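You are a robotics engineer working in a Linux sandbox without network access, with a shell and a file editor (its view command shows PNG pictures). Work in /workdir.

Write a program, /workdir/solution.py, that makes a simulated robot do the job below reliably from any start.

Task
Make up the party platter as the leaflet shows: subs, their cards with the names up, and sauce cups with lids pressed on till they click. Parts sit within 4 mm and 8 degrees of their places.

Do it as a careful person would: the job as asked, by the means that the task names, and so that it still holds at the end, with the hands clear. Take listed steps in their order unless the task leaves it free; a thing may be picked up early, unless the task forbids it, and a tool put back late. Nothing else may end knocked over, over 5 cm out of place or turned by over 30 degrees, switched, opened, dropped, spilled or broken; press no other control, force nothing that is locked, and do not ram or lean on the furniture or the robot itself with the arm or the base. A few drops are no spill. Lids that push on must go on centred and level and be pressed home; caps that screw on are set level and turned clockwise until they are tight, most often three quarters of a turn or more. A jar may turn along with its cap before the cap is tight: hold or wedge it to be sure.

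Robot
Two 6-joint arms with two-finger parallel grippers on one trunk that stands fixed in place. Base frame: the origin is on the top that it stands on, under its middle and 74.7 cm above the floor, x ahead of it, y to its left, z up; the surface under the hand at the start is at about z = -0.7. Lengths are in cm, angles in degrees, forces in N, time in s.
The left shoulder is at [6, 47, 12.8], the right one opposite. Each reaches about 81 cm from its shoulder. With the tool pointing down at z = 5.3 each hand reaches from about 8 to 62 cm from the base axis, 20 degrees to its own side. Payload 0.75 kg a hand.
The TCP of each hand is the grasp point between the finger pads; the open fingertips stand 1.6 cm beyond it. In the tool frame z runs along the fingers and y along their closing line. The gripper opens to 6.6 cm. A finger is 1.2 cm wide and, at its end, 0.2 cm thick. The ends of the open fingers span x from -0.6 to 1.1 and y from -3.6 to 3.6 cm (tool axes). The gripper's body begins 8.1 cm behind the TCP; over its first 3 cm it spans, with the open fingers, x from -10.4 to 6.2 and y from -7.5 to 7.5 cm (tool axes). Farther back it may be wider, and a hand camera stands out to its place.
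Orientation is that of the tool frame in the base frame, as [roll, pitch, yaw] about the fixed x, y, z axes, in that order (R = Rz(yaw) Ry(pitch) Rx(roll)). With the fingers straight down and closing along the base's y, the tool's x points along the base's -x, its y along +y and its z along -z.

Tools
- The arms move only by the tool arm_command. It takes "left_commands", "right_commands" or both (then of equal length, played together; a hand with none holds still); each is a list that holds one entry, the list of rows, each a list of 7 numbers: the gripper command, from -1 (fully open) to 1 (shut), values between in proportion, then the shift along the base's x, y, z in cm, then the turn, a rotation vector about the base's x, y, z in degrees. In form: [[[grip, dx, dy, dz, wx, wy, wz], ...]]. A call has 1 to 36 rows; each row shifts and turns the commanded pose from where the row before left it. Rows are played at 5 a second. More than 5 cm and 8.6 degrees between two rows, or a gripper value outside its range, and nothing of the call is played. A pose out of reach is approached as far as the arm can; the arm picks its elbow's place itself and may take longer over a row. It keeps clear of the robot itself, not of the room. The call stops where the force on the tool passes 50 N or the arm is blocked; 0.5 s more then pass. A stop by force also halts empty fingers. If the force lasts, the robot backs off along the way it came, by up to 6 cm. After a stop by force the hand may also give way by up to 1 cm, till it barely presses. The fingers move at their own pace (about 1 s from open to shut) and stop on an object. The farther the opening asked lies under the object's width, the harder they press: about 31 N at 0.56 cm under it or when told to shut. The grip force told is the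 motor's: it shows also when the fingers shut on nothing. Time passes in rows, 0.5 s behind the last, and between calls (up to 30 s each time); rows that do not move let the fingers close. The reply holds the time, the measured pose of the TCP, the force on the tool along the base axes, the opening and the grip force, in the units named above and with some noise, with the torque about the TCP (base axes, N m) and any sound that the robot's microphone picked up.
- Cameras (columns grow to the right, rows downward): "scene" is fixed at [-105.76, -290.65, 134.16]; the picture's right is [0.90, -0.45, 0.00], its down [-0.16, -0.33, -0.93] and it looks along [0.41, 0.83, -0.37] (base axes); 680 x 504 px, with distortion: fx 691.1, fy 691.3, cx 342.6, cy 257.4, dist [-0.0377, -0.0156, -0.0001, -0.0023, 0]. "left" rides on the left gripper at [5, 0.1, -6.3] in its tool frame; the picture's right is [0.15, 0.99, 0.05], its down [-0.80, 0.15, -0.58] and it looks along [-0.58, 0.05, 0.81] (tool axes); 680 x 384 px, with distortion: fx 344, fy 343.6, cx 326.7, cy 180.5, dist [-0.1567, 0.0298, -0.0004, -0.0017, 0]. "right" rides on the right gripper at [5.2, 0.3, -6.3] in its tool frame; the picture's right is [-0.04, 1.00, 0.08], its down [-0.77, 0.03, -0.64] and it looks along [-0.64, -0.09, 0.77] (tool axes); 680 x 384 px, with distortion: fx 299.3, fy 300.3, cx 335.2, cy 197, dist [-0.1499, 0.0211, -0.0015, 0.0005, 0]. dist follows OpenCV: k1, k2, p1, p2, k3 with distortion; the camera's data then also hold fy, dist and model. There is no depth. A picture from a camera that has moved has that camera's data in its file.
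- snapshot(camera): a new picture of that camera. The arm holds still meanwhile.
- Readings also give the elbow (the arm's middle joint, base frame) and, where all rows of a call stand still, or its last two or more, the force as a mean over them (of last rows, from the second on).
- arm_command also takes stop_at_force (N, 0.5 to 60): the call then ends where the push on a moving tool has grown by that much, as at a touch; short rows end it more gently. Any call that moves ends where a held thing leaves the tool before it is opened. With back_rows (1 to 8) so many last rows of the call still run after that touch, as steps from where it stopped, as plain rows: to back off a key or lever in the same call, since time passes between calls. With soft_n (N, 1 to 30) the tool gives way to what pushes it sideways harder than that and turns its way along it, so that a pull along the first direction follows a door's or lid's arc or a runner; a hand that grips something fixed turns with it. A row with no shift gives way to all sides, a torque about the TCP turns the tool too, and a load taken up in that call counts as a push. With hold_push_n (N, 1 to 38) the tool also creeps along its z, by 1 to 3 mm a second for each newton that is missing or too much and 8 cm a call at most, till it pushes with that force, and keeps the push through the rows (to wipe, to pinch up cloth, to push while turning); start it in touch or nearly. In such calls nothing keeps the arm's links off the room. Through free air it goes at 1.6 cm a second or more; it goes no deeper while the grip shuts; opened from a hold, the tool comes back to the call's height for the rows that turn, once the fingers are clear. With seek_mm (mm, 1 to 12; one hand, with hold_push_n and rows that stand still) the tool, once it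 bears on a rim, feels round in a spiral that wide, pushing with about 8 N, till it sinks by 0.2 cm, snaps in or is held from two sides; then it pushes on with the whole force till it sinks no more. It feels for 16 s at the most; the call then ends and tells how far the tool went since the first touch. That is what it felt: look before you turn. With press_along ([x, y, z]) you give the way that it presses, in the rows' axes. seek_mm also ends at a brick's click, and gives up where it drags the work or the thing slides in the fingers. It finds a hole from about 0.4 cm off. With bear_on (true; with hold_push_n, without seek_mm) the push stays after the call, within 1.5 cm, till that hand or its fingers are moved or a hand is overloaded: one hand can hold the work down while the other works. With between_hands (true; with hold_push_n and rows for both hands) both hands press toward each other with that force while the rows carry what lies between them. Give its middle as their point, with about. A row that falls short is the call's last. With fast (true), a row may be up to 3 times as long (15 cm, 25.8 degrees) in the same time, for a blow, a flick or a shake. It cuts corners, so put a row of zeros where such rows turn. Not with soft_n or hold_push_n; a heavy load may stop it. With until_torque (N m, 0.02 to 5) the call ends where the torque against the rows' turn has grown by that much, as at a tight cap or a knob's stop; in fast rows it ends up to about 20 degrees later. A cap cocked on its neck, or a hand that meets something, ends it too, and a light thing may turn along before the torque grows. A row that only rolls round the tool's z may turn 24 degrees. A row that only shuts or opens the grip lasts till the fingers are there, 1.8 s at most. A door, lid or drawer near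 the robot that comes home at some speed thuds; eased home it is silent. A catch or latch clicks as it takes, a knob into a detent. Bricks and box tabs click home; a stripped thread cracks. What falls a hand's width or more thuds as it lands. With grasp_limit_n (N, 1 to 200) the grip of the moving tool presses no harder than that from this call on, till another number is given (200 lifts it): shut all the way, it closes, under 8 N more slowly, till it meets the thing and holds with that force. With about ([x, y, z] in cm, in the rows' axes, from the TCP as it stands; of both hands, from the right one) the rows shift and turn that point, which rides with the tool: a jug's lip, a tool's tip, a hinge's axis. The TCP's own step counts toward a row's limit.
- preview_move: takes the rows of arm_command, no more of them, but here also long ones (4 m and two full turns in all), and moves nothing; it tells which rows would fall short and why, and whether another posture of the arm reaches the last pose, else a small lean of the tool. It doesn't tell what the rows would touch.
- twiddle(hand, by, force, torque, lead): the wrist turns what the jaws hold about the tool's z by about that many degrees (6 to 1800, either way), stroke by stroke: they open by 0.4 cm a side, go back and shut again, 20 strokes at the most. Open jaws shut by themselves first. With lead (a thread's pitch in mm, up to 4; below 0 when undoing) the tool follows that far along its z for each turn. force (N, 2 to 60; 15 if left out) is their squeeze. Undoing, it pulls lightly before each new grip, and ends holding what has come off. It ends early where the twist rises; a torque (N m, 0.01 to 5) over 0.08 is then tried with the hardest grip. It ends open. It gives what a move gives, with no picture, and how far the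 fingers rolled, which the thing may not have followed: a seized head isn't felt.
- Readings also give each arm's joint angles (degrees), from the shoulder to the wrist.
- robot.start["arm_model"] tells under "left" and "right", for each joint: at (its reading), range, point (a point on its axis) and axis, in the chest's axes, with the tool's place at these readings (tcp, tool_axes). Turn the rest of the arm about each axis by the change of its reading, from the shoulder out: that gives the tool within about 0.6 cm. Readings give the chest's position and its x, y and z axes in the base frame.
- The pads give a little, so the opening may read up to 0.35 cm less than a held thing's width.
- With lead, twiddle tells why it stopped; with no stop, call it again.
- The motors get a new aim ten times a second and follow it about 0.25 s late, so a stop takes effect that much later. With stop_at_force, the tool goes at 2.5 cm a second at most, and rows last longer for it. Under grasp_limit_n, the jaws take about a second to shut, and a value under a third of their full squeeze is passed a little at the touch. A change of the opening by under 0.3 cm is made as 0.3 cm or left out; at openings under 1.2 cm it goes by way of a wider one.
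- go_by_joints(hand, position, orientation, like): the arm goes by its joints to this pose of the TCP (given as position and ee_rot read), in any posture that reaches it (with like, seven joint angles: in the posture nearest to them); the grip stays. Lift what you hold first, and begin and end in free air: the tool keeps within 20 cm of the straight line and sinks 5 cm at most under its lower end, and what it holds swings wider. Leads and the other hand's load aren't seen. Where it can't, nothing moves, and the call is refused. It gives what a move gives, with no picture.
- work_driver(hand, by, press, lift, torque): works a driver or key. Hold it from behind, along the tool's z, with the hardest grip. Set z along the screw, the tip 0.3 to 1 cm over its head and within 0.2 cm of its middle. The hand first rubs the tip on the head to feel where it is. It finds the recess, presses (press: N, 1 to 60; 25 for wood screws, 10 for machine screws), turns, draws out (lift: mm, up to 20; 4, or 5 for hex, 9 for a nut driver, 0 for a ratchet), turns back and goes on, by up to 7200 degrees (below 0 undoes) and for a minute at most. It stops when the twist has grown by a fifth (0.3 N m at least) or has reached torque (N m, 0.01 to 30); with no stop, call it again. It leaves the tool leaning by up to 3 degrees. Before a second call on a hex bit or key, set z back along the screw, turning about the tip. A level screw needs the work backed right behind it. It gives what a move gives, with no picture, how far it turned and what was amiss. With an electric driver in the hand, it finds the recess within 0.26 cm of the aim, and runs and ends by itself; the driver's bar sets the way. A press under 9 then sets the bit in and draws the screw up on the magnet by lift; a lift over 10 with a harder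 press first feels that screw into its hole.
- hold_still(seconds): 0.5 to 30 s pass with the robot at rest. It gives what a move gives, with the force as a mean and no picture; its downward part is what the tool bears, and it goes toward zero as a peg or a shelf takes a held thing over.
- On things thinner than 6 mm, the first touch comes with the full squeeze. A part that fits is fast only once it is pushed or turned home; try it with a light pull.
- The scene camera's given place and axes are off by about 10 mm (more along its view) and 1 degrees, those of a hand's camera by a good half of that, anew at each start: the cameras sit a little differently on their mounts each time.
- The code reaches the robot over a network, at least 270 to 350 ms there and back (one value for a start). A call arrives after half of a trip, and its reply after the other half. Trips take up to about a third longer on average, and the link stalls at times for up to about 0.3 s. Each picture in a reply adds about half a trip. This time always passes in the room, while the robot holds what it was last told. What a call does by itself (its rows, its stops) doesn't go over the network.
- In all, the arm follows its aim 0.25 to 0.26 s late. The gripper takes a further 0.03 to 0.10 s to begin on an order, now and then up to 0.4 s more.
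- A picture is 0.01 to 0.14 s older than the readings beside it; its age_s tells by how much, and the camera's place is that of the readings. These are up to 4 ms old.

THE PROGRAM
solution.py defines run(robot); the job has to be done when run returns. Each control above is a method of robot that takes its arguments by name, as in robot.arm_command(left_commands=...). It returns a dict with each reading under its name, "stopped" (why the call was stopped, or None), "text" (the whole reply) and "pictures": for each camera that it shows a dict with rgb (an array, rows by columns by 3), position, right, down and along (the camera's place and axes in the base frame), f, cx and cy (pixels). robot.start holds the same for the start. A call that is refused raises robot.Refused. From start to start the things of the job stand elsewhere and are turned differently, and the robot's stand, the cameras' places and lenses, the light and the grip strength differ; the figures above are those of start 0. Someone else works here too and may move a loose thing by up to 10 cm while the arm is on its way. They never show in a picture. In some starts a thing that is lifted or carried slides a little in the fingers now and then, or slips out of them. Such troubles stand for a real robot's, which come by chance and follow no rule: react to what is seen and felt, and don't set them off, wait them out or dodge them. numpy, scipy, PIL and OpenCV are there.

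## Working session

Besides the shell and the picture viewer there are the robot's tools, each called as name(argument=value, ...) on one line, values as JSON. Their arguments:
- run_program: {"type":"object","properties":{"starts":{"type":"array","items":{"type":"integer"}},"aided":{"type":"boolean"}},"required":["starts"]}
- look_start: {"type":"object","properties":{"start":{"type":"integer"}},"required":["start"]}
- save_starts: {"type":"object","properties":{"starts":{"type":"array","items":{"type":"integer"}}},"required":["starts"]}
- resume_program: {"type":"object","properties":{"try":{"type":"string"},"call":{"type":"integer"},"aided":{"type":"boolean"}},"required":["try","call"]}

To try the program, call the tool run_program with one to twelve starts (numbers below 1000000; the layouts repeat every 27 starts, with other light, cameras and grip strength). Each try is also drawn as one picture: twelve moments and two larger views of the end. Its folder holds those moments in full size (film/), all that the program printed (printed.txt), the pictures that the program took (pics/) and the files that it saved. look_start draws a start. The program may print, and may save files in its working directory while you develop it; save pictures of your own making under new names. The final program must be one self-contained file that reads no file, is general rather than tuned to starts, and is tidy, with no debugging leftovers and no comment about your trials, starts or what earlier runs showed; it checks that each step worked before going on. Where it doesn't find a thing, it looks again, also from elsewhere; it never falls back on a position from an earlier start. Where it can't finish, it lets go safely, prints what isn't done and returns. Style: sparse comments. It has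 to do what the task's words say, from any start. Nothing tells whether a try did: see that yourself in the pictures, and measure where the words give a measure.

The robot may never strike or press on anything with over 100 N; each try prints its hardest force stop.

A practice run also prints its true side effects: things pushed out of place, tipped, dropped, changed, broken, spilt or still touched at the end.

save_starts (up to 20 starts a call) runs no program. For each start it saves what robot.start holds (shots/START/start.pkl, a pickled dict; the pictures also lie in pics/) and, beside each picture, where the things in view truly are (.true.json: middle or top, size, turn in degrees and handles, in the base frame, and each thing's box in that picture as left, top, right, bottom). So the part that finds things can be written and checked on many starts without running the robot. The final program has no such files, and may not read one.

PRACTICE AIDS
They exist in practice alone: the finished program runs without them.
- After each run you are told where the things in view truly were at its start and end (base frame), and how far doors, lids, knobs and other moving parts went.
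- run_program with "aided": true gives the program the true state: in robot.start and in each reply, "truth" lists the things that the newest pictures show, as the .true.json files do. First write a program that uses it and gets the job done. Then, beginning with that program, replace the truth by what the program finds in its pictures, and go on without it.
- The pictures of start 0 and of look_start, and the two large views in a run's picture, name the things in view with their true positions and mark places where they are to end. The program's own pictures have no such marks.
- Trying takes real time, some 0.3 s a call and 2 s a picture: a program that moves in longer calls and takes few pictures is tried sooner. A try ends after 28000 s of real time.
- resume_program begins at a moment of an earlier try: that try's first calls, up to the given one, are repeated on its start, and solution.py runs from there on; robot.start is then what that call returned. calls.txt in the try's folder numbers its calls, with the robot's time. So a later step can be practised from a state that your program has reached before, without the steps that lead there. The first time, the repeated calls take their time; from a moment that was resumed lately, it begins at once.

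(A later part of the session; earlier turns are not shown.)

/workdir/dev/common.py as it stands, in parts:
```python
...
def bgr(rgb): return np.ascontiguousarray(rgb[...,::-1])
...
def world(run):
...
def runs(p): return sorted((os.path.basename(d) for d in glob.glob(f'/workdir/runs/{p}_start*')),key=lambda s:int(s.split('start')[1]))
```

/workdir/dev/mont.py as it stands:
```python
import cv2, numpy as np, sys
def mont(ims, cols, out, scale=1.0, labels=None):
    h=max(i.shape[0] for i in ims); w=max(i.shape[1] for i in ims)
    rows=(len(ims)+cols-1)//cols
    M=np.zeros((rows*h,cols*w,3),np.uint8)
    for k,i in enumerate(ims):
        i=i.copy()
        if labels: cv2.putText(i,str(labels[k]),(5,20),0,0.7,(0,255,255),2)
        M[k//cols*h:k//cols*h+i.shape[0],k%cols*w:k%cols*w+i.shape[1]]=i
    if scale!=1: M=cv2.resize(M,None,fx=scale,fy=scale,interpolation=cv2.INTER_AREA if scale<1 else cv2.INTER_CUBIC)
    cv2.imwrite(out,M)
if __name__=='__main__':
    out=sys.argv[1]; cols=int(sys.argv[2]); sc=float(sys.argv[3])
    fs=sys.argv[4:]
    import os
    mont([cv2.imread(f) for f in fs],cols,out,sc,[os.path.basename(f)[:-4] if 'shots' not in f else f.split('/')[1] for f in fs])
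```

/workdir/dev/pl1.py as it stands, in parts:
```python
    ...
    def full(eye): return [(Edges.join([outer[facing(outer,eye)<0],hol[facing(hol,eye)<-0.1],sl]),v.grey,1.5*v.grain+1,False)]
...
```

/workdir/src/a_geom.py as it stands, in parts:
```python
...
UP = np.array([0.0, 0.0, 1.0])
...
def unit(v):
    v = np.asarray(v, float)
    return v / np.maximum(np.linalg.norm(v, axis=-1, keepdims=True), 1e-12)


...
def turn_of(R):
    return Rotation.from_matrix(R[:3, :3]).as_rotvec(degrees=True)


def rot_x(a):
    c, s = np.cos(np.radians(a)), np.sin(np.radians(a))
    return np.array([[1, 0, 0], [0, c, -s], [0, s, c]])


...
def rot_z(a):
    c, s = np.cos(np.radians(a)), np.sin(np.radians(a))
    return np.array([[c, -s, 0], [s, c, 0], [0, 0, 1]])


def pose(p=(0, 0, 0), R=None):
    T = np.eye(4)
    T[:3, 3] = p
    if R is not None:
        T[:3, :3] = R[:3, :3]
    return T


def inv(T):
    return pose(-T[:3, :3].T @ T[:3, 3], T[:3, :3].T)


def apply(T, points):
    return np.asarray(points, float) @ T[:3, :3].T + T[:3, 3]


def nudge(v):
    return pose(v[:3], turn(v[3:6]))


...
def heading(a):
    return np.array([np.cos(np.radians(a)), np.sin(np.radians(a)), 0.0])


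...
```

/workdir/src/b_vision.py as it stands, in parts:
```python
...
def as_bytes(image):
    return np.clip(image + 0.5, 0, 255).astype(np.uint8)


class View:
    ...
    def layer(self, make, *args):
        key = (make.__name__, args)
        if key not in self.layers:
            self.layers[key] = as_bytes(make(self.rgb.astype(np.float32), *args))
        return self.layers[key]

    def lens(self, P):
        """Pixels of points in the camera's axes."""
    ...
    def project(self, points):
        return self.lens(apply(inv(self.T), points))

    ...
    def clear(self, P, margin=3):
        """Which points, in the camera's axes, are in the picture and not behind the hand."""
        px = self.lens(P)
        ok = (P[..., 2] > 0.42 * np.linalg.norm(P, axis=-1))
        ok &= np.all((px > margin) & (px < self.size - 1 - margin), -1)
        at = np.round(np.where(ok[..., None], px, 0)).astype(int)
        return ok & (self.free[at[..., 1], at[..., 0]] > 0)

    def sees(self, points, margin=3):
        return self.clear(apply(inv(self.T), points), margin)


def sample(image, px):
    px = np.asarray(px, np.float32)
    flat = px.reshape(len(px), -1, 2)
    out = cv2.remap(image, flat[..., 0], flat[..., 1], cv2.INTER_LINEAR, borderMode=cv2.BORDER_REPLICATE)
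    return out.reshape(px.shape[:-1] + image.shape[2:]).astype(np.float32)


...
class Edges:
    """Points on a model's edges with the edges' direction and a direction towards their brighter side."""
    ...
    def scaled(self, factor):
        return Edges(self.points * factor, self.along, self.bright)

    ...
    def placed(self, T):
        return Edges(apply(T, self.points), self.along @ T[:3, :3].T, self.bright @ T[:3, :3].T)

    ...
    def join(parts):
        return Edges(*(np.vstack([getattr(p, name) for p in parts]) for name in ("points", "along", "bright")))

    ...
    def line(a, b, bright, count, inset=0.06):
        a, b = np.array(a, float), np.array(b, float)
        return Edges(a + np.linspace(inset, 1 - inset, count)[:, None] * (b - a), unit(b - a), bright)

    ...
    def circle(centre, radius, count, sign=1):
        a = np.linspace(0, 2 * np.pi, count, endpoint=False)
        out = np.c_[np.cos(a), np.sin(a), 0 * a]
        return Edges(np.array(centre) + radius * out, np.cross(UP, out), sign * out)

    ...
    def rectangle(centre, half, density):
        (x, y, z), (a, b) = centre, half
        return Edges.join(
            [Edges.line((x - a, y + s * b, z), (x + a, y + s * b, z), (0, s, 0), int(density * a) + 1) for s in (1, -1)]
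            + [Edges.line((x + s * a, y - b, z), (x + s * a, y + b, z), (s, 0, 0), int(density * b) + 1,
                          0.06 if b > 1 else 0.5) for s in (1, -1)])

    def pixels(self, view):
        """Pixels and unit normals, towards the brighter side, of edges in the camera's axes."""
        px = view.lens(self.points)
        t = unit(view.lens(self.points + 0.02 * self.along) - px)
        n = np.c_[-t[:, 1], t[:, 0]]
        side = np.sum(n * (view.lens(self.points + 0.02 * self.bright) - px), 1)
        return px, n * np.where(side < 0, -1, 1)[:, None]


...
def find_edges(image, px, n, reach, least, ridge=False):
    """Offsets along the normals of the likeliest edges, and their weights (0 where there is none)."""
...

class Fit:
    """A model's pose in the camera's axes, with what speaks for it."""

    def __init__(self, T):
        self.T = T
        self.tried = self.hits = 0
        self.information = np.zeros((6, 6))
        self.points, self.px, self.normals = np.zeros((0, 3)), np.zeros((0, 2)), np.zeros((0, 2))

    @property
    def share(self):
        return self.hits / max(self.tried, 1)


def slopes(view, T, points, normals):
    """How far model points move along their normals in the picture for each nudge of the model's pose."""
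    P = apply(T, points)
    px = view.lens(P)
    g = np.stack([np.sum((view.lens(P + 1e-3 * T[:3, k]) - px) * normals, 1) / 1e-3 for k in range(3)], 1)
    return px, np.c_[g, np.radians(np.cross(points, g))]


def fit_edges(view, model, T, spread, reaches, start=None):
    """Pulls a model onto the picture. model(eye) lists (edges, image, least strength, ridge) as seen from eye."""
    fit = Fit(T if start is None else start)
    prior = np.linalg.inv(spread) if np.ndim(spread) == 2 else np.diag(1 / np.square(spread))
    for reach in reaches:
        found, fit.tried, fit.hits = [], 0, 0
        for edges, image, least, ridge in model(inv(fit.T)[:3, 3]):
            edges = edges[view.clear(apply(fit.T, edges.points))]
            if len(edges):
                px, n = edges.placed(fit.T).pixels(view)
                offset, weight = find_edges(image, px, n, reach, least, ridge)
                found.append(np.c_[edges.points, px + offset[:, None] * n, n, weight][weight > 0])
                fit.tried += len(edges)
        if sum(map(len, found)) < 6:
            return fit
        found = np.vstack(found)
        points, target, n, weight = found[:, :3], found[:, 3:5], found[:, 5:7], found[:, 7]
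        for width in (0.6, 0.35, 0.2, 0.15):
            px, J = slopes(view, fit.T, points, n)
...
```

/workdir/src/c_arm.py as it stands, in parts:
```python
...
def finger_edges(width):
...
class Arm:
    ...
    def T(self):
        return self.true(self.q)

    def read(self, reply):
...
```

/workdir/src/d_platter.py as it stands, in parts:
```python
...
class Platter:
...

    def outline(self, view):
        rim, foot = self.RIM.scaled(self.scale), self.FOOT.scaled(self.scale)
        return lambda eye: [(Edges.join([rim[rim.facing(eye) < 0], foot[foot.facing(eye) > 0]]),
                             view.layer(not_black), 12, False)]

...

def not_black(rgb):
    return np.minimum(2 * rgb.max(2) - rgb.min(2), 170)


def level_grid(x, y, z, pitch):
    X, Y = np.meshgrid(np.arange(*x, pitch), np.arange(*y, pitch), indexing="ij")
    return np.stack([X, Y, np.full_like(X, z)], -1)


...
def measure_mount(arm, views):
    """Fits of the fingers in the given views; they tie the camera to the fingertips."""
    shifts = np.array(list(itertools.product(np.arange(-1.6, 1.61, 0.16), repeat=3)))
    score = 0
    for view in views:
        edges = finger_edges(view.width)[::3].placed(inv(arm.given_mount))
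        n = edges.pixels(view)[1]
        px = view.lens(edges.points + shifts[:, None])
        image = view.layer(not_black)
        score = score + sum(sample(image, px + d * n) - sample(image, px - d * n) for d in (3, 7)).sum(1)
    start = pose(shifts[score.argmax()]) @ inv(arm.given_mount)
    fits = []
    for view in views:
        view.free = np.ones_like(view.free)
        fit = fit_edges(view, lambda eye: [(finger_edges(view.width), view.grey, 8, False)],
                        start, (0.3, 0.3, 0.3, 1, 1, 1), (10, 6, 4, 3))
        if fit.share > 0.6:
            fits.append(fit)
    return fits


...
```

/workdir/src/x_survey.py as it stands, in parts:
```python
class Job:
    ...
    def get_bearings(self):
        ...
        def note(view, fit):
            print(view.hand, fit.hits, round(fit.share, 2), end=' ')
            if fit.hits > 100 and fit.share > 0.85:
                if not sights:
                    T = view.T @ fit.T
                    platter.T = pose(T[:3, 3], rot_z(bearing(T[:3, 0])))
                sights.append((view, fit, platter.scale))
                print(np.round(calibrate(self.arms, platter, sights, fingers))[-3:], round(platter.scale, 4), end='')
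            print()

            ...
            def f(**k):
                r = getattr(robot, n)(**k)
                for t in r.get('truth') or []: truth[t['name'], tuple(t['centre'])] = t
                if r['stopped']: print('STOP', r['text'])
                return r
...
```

View /tmp/m.png

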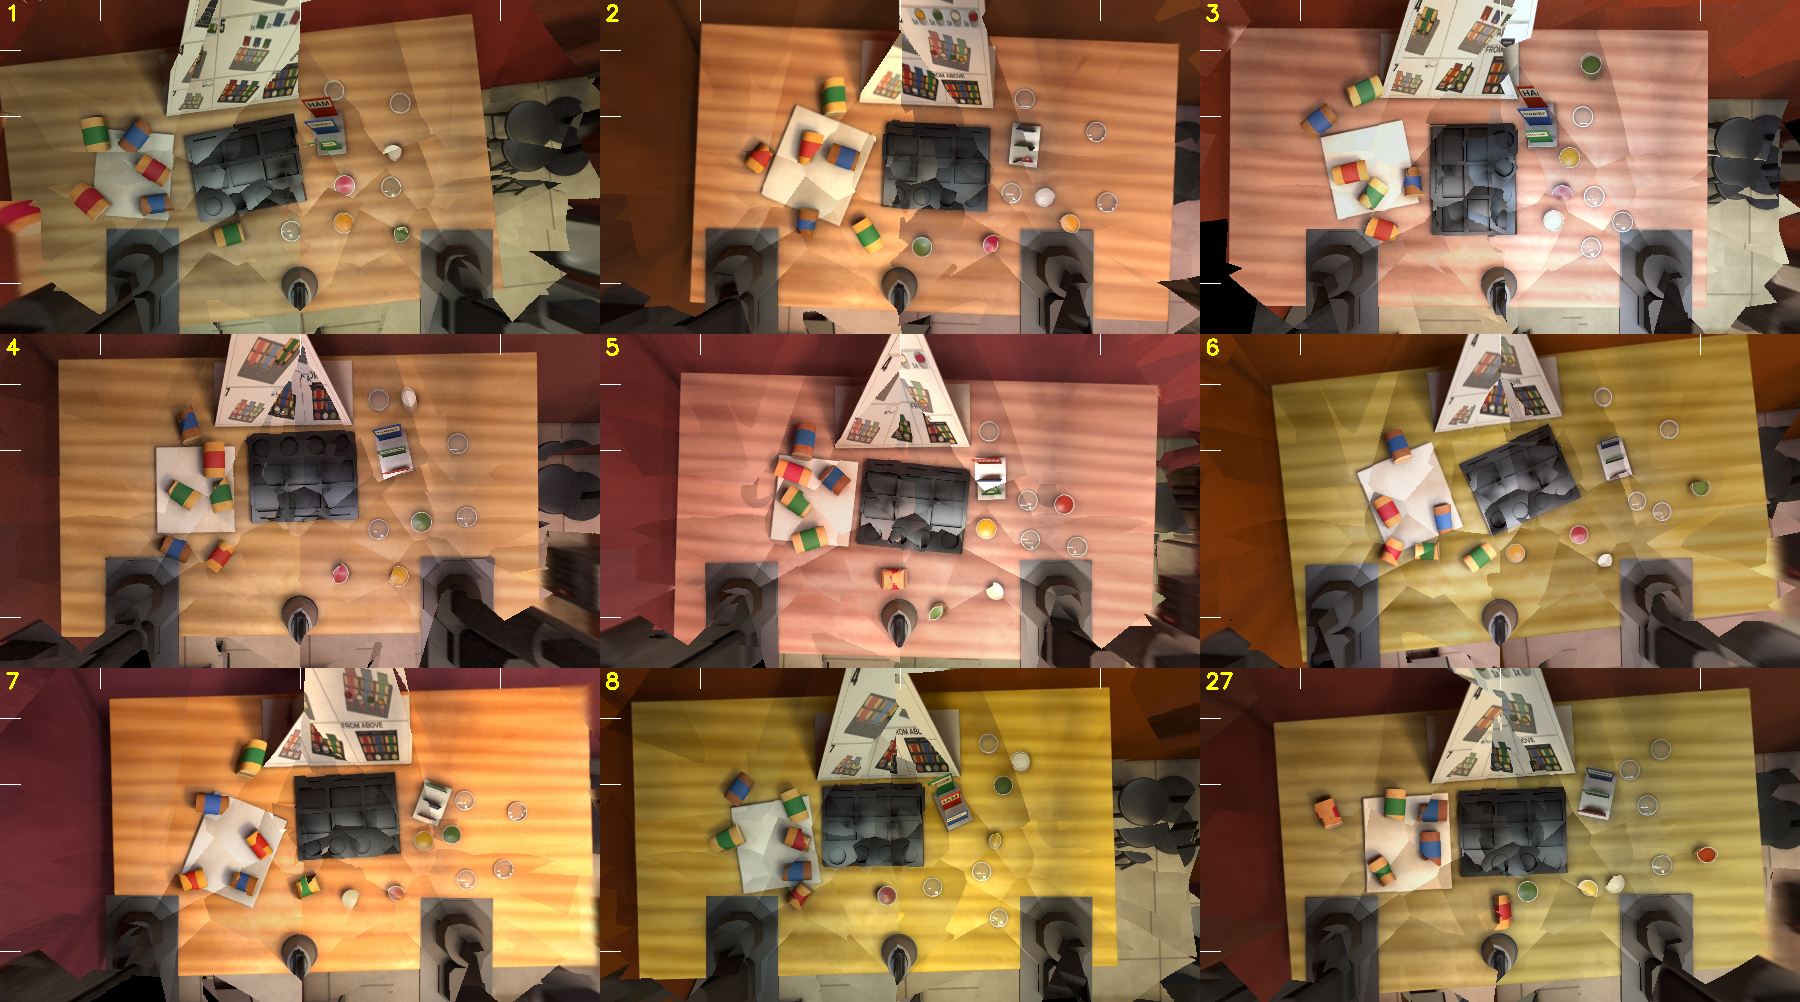

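```bash
cd /workdir && cat > dev/crops.py <<'E'
from common import *
def crop(v,c,half,n=220,up=None):
    d=unit(c-v.T[:3,3]); r=unit(np.cross(d,UP)); u=np.cross(r,d)
    g=np.linspace(-half,half,n); P=c+g[None,:,None]*r-g[:,None,None]*u
    return bgr(cv2.remap(v.rgb,*v.project(P).astype(np.float32).transpose(2,0,1),cv2.INTER_CUBIC))
if __name__=='__main__':
    ims=[]
    for run in runs('013')[::2]:
        L,arms,views,pl=world(run)
        tp=[t for t in L['truth'] if 'platter' in t['name']][0]
        off=(pl.T[:3,3]-tp['centre'])*[1,1,0]
        for name in ('ham sub','turkey sub','veggie sub','garlic','honey','marinara','lid','ham card'):
            best=None
            for t in L['truth']:
                if name not in t['name']: continue
                c=np.array(t['centre'])+off
                for v in views:
                    if v.sees(c+np.array(list(itertools.product((-3,3),(-3,3),(-1,1))))).all():
                        d=np.linalg.norm(c-v.T[:3,3])/v.f[0]
                        if 'sub' in name: d/=0.2+abs(unit(c-v.T[:3,3])@heading(t['yaw']))
                        if best is None or d<best[0]: best=(d,v,c)
            ims.append(crop(best[1],best[2],5.5 if 'sub' in name or 'card' in name else 4))
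    mont(ims,8,'/tmp/m.png')
E
cd dev && python3 crops.py
```

```text
(no output)
```

View /tmp/m.png

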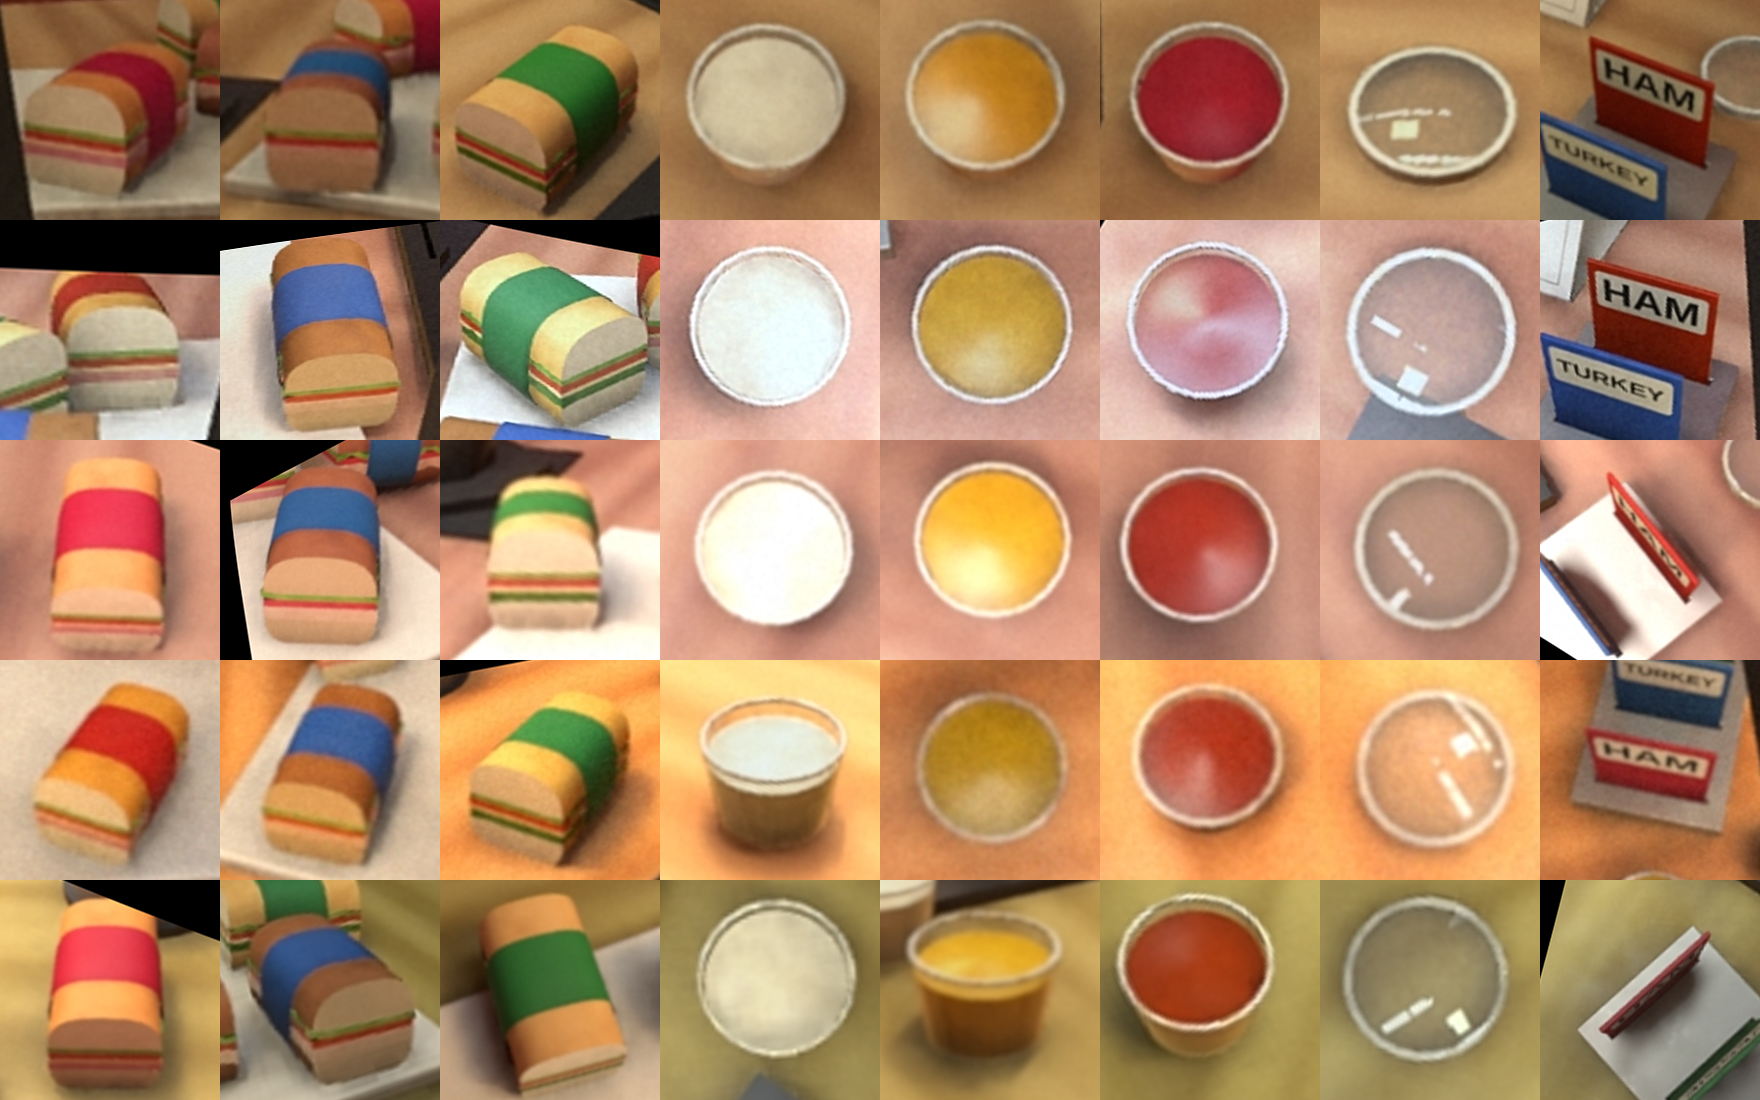

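```bash
cd /workdir/dev && cat > leaf1.py <<'E'
from common import *
from scipy.optimize import minimize
ims=[]
for run,x0,y0,a0 in (('013_start3',55.5,15,0),('013_start6',57.5,0.5,6)):
    L,arms,views,pl=world(run)
    z=pl.T[2,3]-pl.HEIGHT*pl.scale
    def frame(p): return pose((p[0],y0,z),rot_z(p[1]-90)@rot_x(p[2]))
    g=level_grid((-18,18),(2,20),0,0.25)
    vs=sorted(views,key=lambda v:-v.sees(apply(frame((x0,a0,65)),g)).mean()/np.linalg.norm(v.T[:3,3]-[x0,y0,10]))
    vs=[v for v in vs if v.hand=='left'][:3]+[v for v in vs if v.hand=='right'][:3]
    def cost(p,sig):
        P=apply(frame(p),g); I=[];M=[]
        for v in vs:
            m=v.sees(P); i=sample(v.grey,v.project(P)); i=np.where(m,i,i[m].mean()); i=ndimage.gaussian_filter(i,sig)-ndimage.gaussian_filter(i,4*sig); I.append(i/i[m].std()*m)
        return -(np.sum(I,0)**2).mean()
    p=min(((x0+dx,a0,t) for t in range(40,85,3) for dx in(-1,0,1)),key=lambda p:cost(p,4))
    for sig in (3,1): p=minimize(cost,p,args=(sig,),method='Nelder-Mead',options=dict(initial_simplex=np.array(p)+np.r_[np.zeros((1,3)),np.eye(3)],xatol=.02)).x
    print(p,pl.scale)
    G=level_grid((-24,24),(-2,36),0,0.06); P=apply(frame(p),G)
    im=np.zeros(G.shape,np.uint8); best=np.full(G.shape[:2],1e9)
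    for v in views:
        d=np.linalg.norm(P-v.T[:3,3],axis=-1); ok=v.sees(P)&(d<best); im[ok]=sample(v.rgb,v.project(P))[ok]; best[ok]=d[ok]
    im=bgr(im.transpose(1,0,2)[::-1])
    for x in range(-24,24,2):
        for y in range(-2,36,2): cv2.circle(im,(int((x+24)/.06),im.shape[0]-1-int((y+2)/.06)),2 if x%10==0 and y%10==0 else 1,(255,0,255) if x%10==0 and y%10==0 else (255,100,0),-1)
    ims.append(im)
mont(ims,2,'/tmp/m.png')
L,arms,views,pl=world('013_start3')
ims=[bgr(views[k].rgb) for k in (15,19,38,42)]
for im,k in zip(ims,(15,19,38,42)):
    v=views[k]
    cv2.drawContours(im,cv2.findContours(v.free,cv2.RETR_LIST,cv2.CHAIN_APPROX_SIMPLE)[0],-1,(0,255,0))
    for zz in (0,2,5,10,20): 
        for p in Edges.circle((0,0,zz),5.5 if zz<3 else 2,16).points:
            if v.sees(p): cv2.circle(im,tuple(v.project(p).astype(int)),1,(0,255,255),-1)
mont(ims,2,'/tmp/m2.png')
E
python3 leaf1.py
```

```text
[54.62 -0.77 58.58] 1.0138954480102693
[56.68  6.34 56.9 ] 0.9128112798966694
```

View /tmp/m.png

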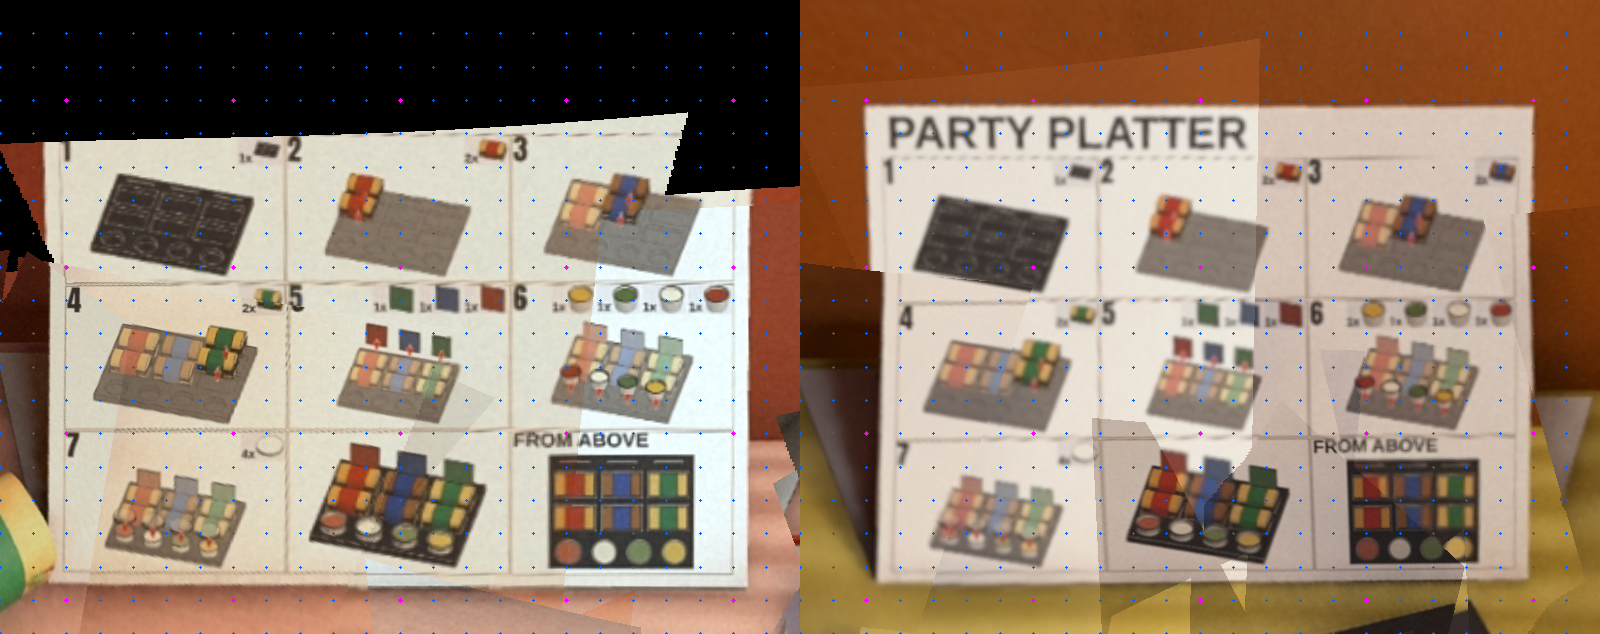

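View /tmp/m2.png

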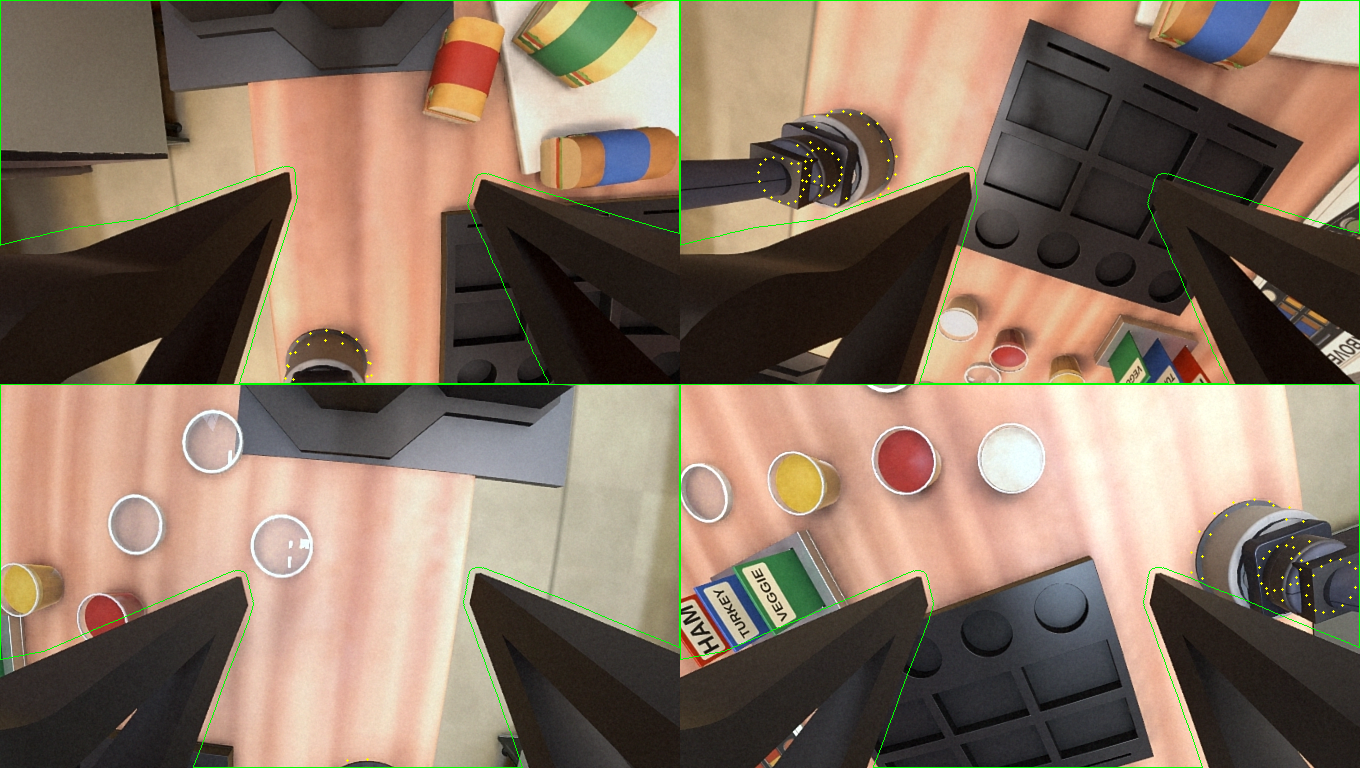

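```bash
cd /workdir/dev && cat >> common.py <<'E'
def truths(L,pl):
    tp=[t for t in L['truth'] if 'platter' in t['name']][0]
    off=pl.T[:3,3]-tp['centre']-np.array([0,0,pl.HEIGHT*pl.scale/2])
    return [dict(t,c=np.array(t['centre'])+off) for t in L['truth']]
E
cat > col1.py <<'E'
from common import *
from collections import defaultdict
D=defaultdict(list)
for run in runs('013'):
    L,arms,views,pl=world(run); s=pl.scale
    for t in truths(L,pl):
        n=t['name']; c=t['c']; pts={}
        if 'sub' in n and 'board' not in n and t['tilt']<3:
            pts[n+' band']=c+2.4*s*UP; pts[n+' bread']=c+2.4*s*UP+heading(t['yaw'])*3.1*s
        if 'cup' in n: pts[n]=c+1.2*UP
        if 'lid' in n: pts['table']=c+[0,-4,-.5]
        if 'platter' in n: pts[n]=c+[1,1,0]
        if 'card' in n and 'rack' not in n: pts[n]=c+1.2*UP
        for k,p in pts.items():
            for v in views:
                e=unit(v.T[:3,3]-p)
                if v.sees(p) and e[2]>0.6 and ('card' not in k or abs(e@heading(t['yaw']+90))>0.35): D[k].append(sample(cv2.blur(v.rgb,(3,3)),v.project(p[None]))[0])
for k in sorted(D):
    a=np.array(D[k]); R,G,B=a.T; m=a.max(1)+20
    f=np.c_[np.minimum(R-2*G+B,1.2*(R-B))/m,np.minimum(G-R,2*(G-B))/m,np.minimum(B-R,3*(B-G))/m,(a.max(1)-a.min(1))/m]
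    print(k.ljust(24),str(len(a)).ljust(4),np.median(a,0),*[np.percentile(f[:,i],[2,10,50,90,98]) for i in range(4)])
E
python3 col1.py
```

```text
garlic sauce cup         65   [230. 219. 193.] [-0.17 -0.14 -0.08  0.06  0.08] [-0.14 -0.13 -0.04  0.    0.02] [-0.57 -0.52 -0.2   0.    0.13] [0.   0.05 0.15 0.22 0.24]
ham card                 38   [160.  114.5  86.5] [-0.07 -0.02  0.13  0.61  0.66] [-0.7  -0.66 -0.27 -0.17 -0.09] [-0.75 -0.72 -0.46 -0.36 -0.31] [0.25 0.31 0.43 0.71 0.74]
ham sub band             117  [202.  59.  54.] [0.44 0.51 0.61 0.7  0.76] [-0.71 -0.69 -0.62 -0.56 -0.51] [-0.77 -0.74 -0.61 -0.55 -0.5 ] [0.56 0.58 0.64 0.74 0.77]
ham sub bread            122  [231.5 154.5  71.5] [-0.17 -0.11 -0.05  0.02  0.13] [-0.38 -0.35 -0.27 -0.2  -0.14] [-1.19 -1.16 -0.96 -0.78 -0.72] [0.42 0.47 0.59 0.72 0.74]
honey mustard sauce cup  76   [222.5 175.   73. ] [-0.44 -0.38 -0.27 -0.05 -0.  ] [-0.33 -0.31 -0.17 -0.08  0.  ] [-1.75 -1.66 -1.26 -0.93 -0.67] [0.23 0.47 0.63 0.74 0.81]
marinara sauce cup       81   [183.  69.  56.] [0.22 0.32 0.5  0.65 0.73] [-0.69 -0.66 -0.55 -0.41 -0.3 ] [-0.77 -0.73 -0.62 -0.46 -0.31] [0.33 0.5  0.63 0.73 0.77]
party platter            209  [39. 34. 33.] [-0.13 -0.06  0.04  0.12  0.18] [-0.2  -0.15 -0.08 -0.02  0.04] [-0.29 -0.23 -0.13  0.    0.08] [0.02 0.04 0.11 0.19 0.23]
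pesto sauce cup          71   [109. 120.  54.] [-0.69 -0.65 -0.56 -0.32 -0.15] [-0.04  0.    0.09  0.15  0.19] [-1.76 -1.64 -1.34 -0.84 -0.38] [0.13 0.28 0.45 0.55 0.59]
table                    204  [200.5 150.5  90.5] [-0.34 -0.29  0.    0.14  0.17] [-0.34 -0.3  -0.22 -0.12 -0.08] [-1.54 -1.39 -0.76 -0.35 -0.22] [0.18 0.33 0.49 0.64 0.69]
turkey card              36   [120.5 105.   94. ] [-0.38 -0.26 -0.03  0.05  0.08] [-0.48 -0.33 -0.11 -0.03 -0.01] [-0.7  -0.64 -0.25  0.22  0.32] [0.02 0.05 0.22 0.33 0.37]
turkey sub band          107  [ 63.  88. 133.] [-0.65 -0.62 -0.55 -0.48 -0.44] [-0.75 -0.68 -0.57 -0.48 -0.46] [0.36 0.4  0.46 0.52 0.54] [0.36 0.4  0.46 0.52 0.54]
turkey sub bread         100  [150.5  91.   52. ] [0.05 0.06 0.11 0.21 0.28] [-0.43 -0.4  -0.33 -0.29 -0.28] [-0.84 -0.83 -0.68 -0.55 -0.49] [0.48 0.49 0.56 0.65 0.68]
veggie card              43   [139. 123.  94.] [-0.66 -0.6  -0.14  0.01  0.04] [-0.17 -0.14 -0.09  0.23  0.28] [-1.22 -1.11 -0.71 -0.36 -0.31] [0.19 0.21 0.3  0.38 0.41]
veggie sub band          116  [ 74.5 125.5  70. ] [-0.88 -0.86 -0.74 -0.62 -0.54] [0.24 0.29 0.36 0.43 0.45] [-1.38 -1.31 -1.16 -0.96 -0.82] [0.28 0.33 0.39 0.44 0.46]
veggie sub bread         111  [229. 177.  97.] [-0.3  -0.25 -0.13 -0.    0.06] [-0.31 -0.27 -0.2  -0.06 -0.03] [-1.26 -1.19 -0.93 -0.74 -0.7 ] [0.3  0.36 0.52 0.59 0.65]
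```

```bash
cd /workdir && python3 - <<'E'
s=open('src/b_vision.py').read()
a=s.index('class Fit:')
s=s[:a]+'''class Fit:
    """A model's pose, with what speaks for it."""

    def __init__(self, T):
        self.T = T
        self.tried = self.hits = 0
        self.information = np.zeros((6, 6))

    @property
    def share(self):
        return self.hits / max(self.tried, 1)

    @property
    def merit(self):
        return self.hits * self.share


def slopes(view, T, points, normals):
    """How far model points move along their normals in the picture for each nudge of the model's pose."""
    P = apply(T, points)
    px = view.lens(P + 1e-3 * np.r_[np.zeros((1, 3)), T[:3, :3].T][:, None])
    g = np.sum((px[1:] - px[0]) * normals, 2).T / 1e-3
    return px[0], np.c_[g, np.radians(np.cross(points, g))]


def match_edges(view, model, T, reach):
    """Rows of model point, matching pixel, normal and weight, and the number of points tried."""
    found, tried = [np.zeros((0, 8))], 0
    for edges, image, least, ridge in model(view, inv(T)[:3, 3]):
        edges = edges[view.clear(apply(T, edges.points))]
        if len(edges):
            px, n = edges.placed(T).pixels(view)
            offset, weight = find_edges(image, px, n, reach, least, ridge)
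            found.append(np.c_[edges.points, px + offset[:, None] * n, n, weight][weight > 0])
            tried += len(edges)
    return np.vstack(found), tried


def fit_edges(views, model, T, spread, reaches, start=None):
    """Pulls a model onto the pictures. model(view, eye) lists (edges, image, least strength, ridge)."""
    fit = Fit(T if start is None else start)
    prior = np.linalg.inv(spread) if np.ndim(spread) == 2 else np.diag(1 / np.square(spread))
    for reach in reaches:
        matches = [match_edges(view, model, inv(view.T) @ fit.T, reach) for view in views]
        fit.tried, fit.hits = sum(tried for _, tried in matches), 0
        if sum(len(found) for found, _ in matches) < 6:
            break
        every = np.vstack([found for found, _ in matches])
        for width in (0.6, 0.35, 0.2, 0.15):
            px, J = map(np.vstack, zip(*(slopes(view, inv(view.T) @ fit.T, found[:, :3], found[:, 5:7])
                                         for view, (found, _) in zip(views, matches))))
            miss = np.sum((every[:, 3:5] - px) * every[:, 5:7], 1)
            scale = max(width * reach, 0.6)
            w = every[:, 7] / (1 + (miss / scale) ** 2) ** 2 / scale ** 2
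            fit.information = J.T @ (J * w[:, None])
            gone = inv(T) @ fit.T
            pull = prior @ np.r_[gone[:3, 3], turn_of(gone)]
            fit.T = fit.T @ nudge(np.linalg.solve(fit.information + prior, J.T @ (w * miss) - pull))
        fit.hits = int(np.sum(np.abs(miss) < max(1.2, 0.3 * reach)))
    return fit
'''
s=s.replace('''        px = view.lens(self.points)
        t = unit(view.lens(self.points + 0.02 * self.along) - px)
        n = np.c_[-t[:, 1], t[:, 0]]
        side = np.sum(n * (view.lens(self.points + 0.02 * self.bright) - px), 1)
        return px, n * np.where(side < 0, -1, 1)[:, None]''','''        px, ahead, aside = view.lens(self.points + 0.02 * np.array([0 * self.along, self.along, self.bright]))
        n = unit(ahead - px)[:, ::-1] * [-1, 1]
        return px, n * np.where(np.sum(n * (aside - px), 1) < 0, -1, 1)[:, None]''')
open('src/b_vision.py','w').write(s)
s=open('src/d_platter.py').read()
a=s.index('    def outline'); b=s.index('def not_black')
s=s[:a]+'''    def outline(self, view, eye):
        rim, foot = self.RIM.scaled(self.scale), self.FOOT.scaled(self.scale)
        return [(Edges.join([rim[rim.facing(eye) < 0], foot[foot.facing(eye) > 0]]), view.layer(not_black), 12, False)]

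    def model(self, view, eye):
        rim, hollows, slits = (e.scaled(self.scale) for e in (self.RIM, self.HOLLOWS, self.SLITS))
        return [(Edges.join([rim[rim.facing(eye) < 0], hollows[hollows.facing(eye) < -0.12], slits]),
                 view.grey, 1 + 1.5 * view.grain, False)]

    def lock(self, view, T, spread=(2, 2, 1.5, 3, 3, 5), tries=8):
        """Fits the platter in a view from a rough guess of its pose."""
        best = fit_edges([view], self.model, T, spread, (14, 9, 6, 4, 3))
        random = np.random.default_rng(0)
        for k in range(tries):
            if best.share > 0.9:
                break
            start = T @ nudge(random.normal(size=6) * spread * min(0.1 * k, 0.5))
            start = fit_edges([view], self.outline, T, spread, (35, 22, 14, 8), start).T
            best = max(best, fit_edges([view], self.model, T, spread, (12, 8, 5, 3, 3), start), key=lambda f: f.merit)
        return best


'''+s[b:]
s=s.replace('''        fit = fit_edges(view, lambda eye: [(finger_edges(view.width), view.grey, 8, False)],
                        start, (0.3, 0.3, 0.3, 1, 1, 1), (10, 6, 4, 3))
''','''        fit = fit_edges([view], lambda v, eye: [(finger_edges(v.width), v.grey, 8, False)],
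                        view.T @ start, (0.3, 0.3, 0.3, 1, 1, 1), (10, 6, 4, 3))
        fit.T = inv(view.T) @ fit.T
''')
open('src/d_platter.py','w').write(s)
s=open('src/x_survey.py').read()
s=s.replace('''                if not sights:
                    T = view.T @ fit.T
''','''                T, fit.T = fit.T, inv(view.T) @ fit.T
                if not sights:
''')
open('src/x_survey.py','w').write(s)
E
cat > src/e_parts.py <<'E'


# ---------------------------------------------------------------- the parts

FLAVOURS = ("ham", "turkey", "veggie")
SAUCES = ("marinara", "garlic", "pesto", "honey mustard")


def tinted(rgb, flavour):
    """How much of a flavour's colour (red, blue, green) there is; over 158 counts as that colour."""
    r, g, b = np.moveaxis(rgb, -1, 0)
    if flavour == "ham":
        tint, low, high = np.minimum(r - 2 * g + b, 1.2 * (r - b)), 0.02, 0.58
    elif flavour == "turkey":
        tint, low, high = np.minimum(b - r, 3 * (b - g)), -0.2, 0.44
    else:
        tint, low, high = np.minimum(g - r, 2 * (g - b)), -0.15, 0.33
    return np.clip((tint / (np.maximum(np.maximum(r, g), b) + 20) - low) / (high - low), 0, 1) * 255


def leafy(rgb):
    return 160 + 300 * (rgb[..., 1] - rgb[..., 0]) / (rgb[..., 0] + rgb[..., 1] + 20)


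def pale(rgb):
    return 16 * np.sqrt(np.minimum(rgb[..., 1], rgb[..., 2]))


class Part:
    """Its frame lies in its middle, z up as it is to stand. Sizes are for scale 1."""

    def __init__(self, T, scale, flavour=None):
        self.T, self.scale, self.flavour = T, scale, flavour
        self.half = np.array(self.HALF) * scale


def loaf(count, w=2.5, top=2.53, dome=0.35, n1=2.6, heel=-1.1, n2=4.0):
    """Evenly spaced points round a sub's cross-section, and their normals."""
    a = np.linspace(0, 2 * np.pi, 400)
    c, s = np.cos(a), np.sin(a)
    power = 2 / np.where(s > 0, n1, n2)
    rim = np.c_[0 * a, w * np.sign(c) * np.abs(c) ** power,
                np.where(s > 0, dome + (top - dome) * np.abs(s) ** power, heel - (top + heel) * np.abs(s) ** power)]
    length = np.r_[0, np.cumsum(np.linalg.norm(np.diff(rim, axis=0), axis=1))]
    points = np.array([np.interp(np.arange(count) * length[-1] / count, length, r) for r in rim.T]).T
    return points, unit(np.cross(np.roll(points, -1, 0) - np.roll(points, 1, 0), (1, 0, 0)))


class Sub(Part):
    HALF, BAND, END, FILLING = (4.2, 2.65, 2.55), 2.05, 4.05, 0.0
    SECTION, NORMALS = loaf(144)

    def model(self, view, eye):
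        eye, x = eye / self.scale, np.array([1.0, 0, 0])
        facing = np.sum(unit(eye - self.SECTION) * self.NORMALS, 1)
        seen = np.flatnonzero(facing[::4] > 0.2) * 4
        band = [Edges(self.SECTION[seen] + s * self.BAND * x, np.cross(x, self.NORMALS[seen]), -s * x) for s in (1, -1)]
        for k in np.flatnonzero(facing * np.roll(facing, 1) < 0):
            band.append(Edges.line(self.SECTION[k] - self.BAND * x, self.SECTION[k] + self.BAND * x, -self.NORMALS[k], 8, 0.1))
        stripes = Edges.rectangle((0, 0, self.FILLING), (self.END, 2.5), 3.0)
        stripes = stripes[(stripes.facing(eye) > 0.3) & (np.abs(stripes.points[:, 0]) > self.BAND + 0.3)]
        return [(Edges.join(band).scaled(self.scale), view.layer(tinted, self.flavour), 35, False),
                (Edges(stripes.points * self.scale, stripes.along, UP), view.layer(leafy), 15, False)]
E
cat > dev/sub1.py <<'E'
from common import *
data=[]
for run in runs('013'):
    L,arms,views,pl=world(run); s=pl.scale
    for t in truths(L,pl):
        if not t['name'].endswith('sub') or t['tilt']>2: continue
        p=Sub(pose(t['c'],rot_z(t['yaw'])),s,t['name'].split()[0])
        vs=[v for v in views if v.hand=='left' and v.sees(t['c']) and np.linalg.norm(v.T[:3,3]-t['c'])<42]
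        if len(vs)<3: continue
        f=fit_edges(vs,p.model,p.T,(.5,.5,.3,.3,.3,3),(8,5,3,3)); p.T=f.T
        data.append((p,vs,f,t))
print(len(data),np.mean([d[2].share for d in data]),np.mean([d[0].T[2,3]-d[3]['c'][2] for d in data]))
ims=[]
for fl in FLAVOURS:
    for kind in ('end','side','top'):
        acc=0;W=1e-6
        for p,vs,f,t in data:
            if p.flavour!=fl: continue
            for sg in (0,180):
                g=level_grid((-5,5),(-3.5,3.5),0,0.025).transpose(1,0,2)[::-1]
                P={'end':np.stack([0*g[...,0]+Sub.END,g[...,0],g[...,1]],-1),'side':np.stack([g[...,0],0*g[...,0]+2.5,g[...,1]],-1),'top':g+2.5*UP}[kind]
                n=np.eye(3)[['end','side','top'].index(kind)]
                T=p.T@pose(R=rot_z(sg))
                for v in vs:
                    e=v.T[:3,3]-apply(T,P[140,200]*p.scale); c=unit(e)@T[:3,:3]@n
                    if c<0.45: continue
                    Q=apply(T,P*p.scale); w=v.sees(Q)*(c*v.f[0]/np.linalg.norm(e))**3
                    acc=acc+sample(v.rgb,v.project(Q))*w[...,None]; W=W+w[...,None]
        im=bgr(as_bytes(acc/W))
        for x in np.arange(-5,5,.5):
            for y in np.arange(-3.5,3.5,.5): cv2.circle(im,(int(round((x+5)*40)),279-int(round((y+3.5)*40))),1,(255,0,0) if x and y else (255,255,255),-1)
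        ims.append(im)
mont(ims,3,'/tmp/m.png',1.3)
E
cd dev && time python3 sub1.py
```

```text
47 0.6246130872450804 0.0697296437956502
real	0m19.827s
user	0m20.055s
sys	0m0.393s
```

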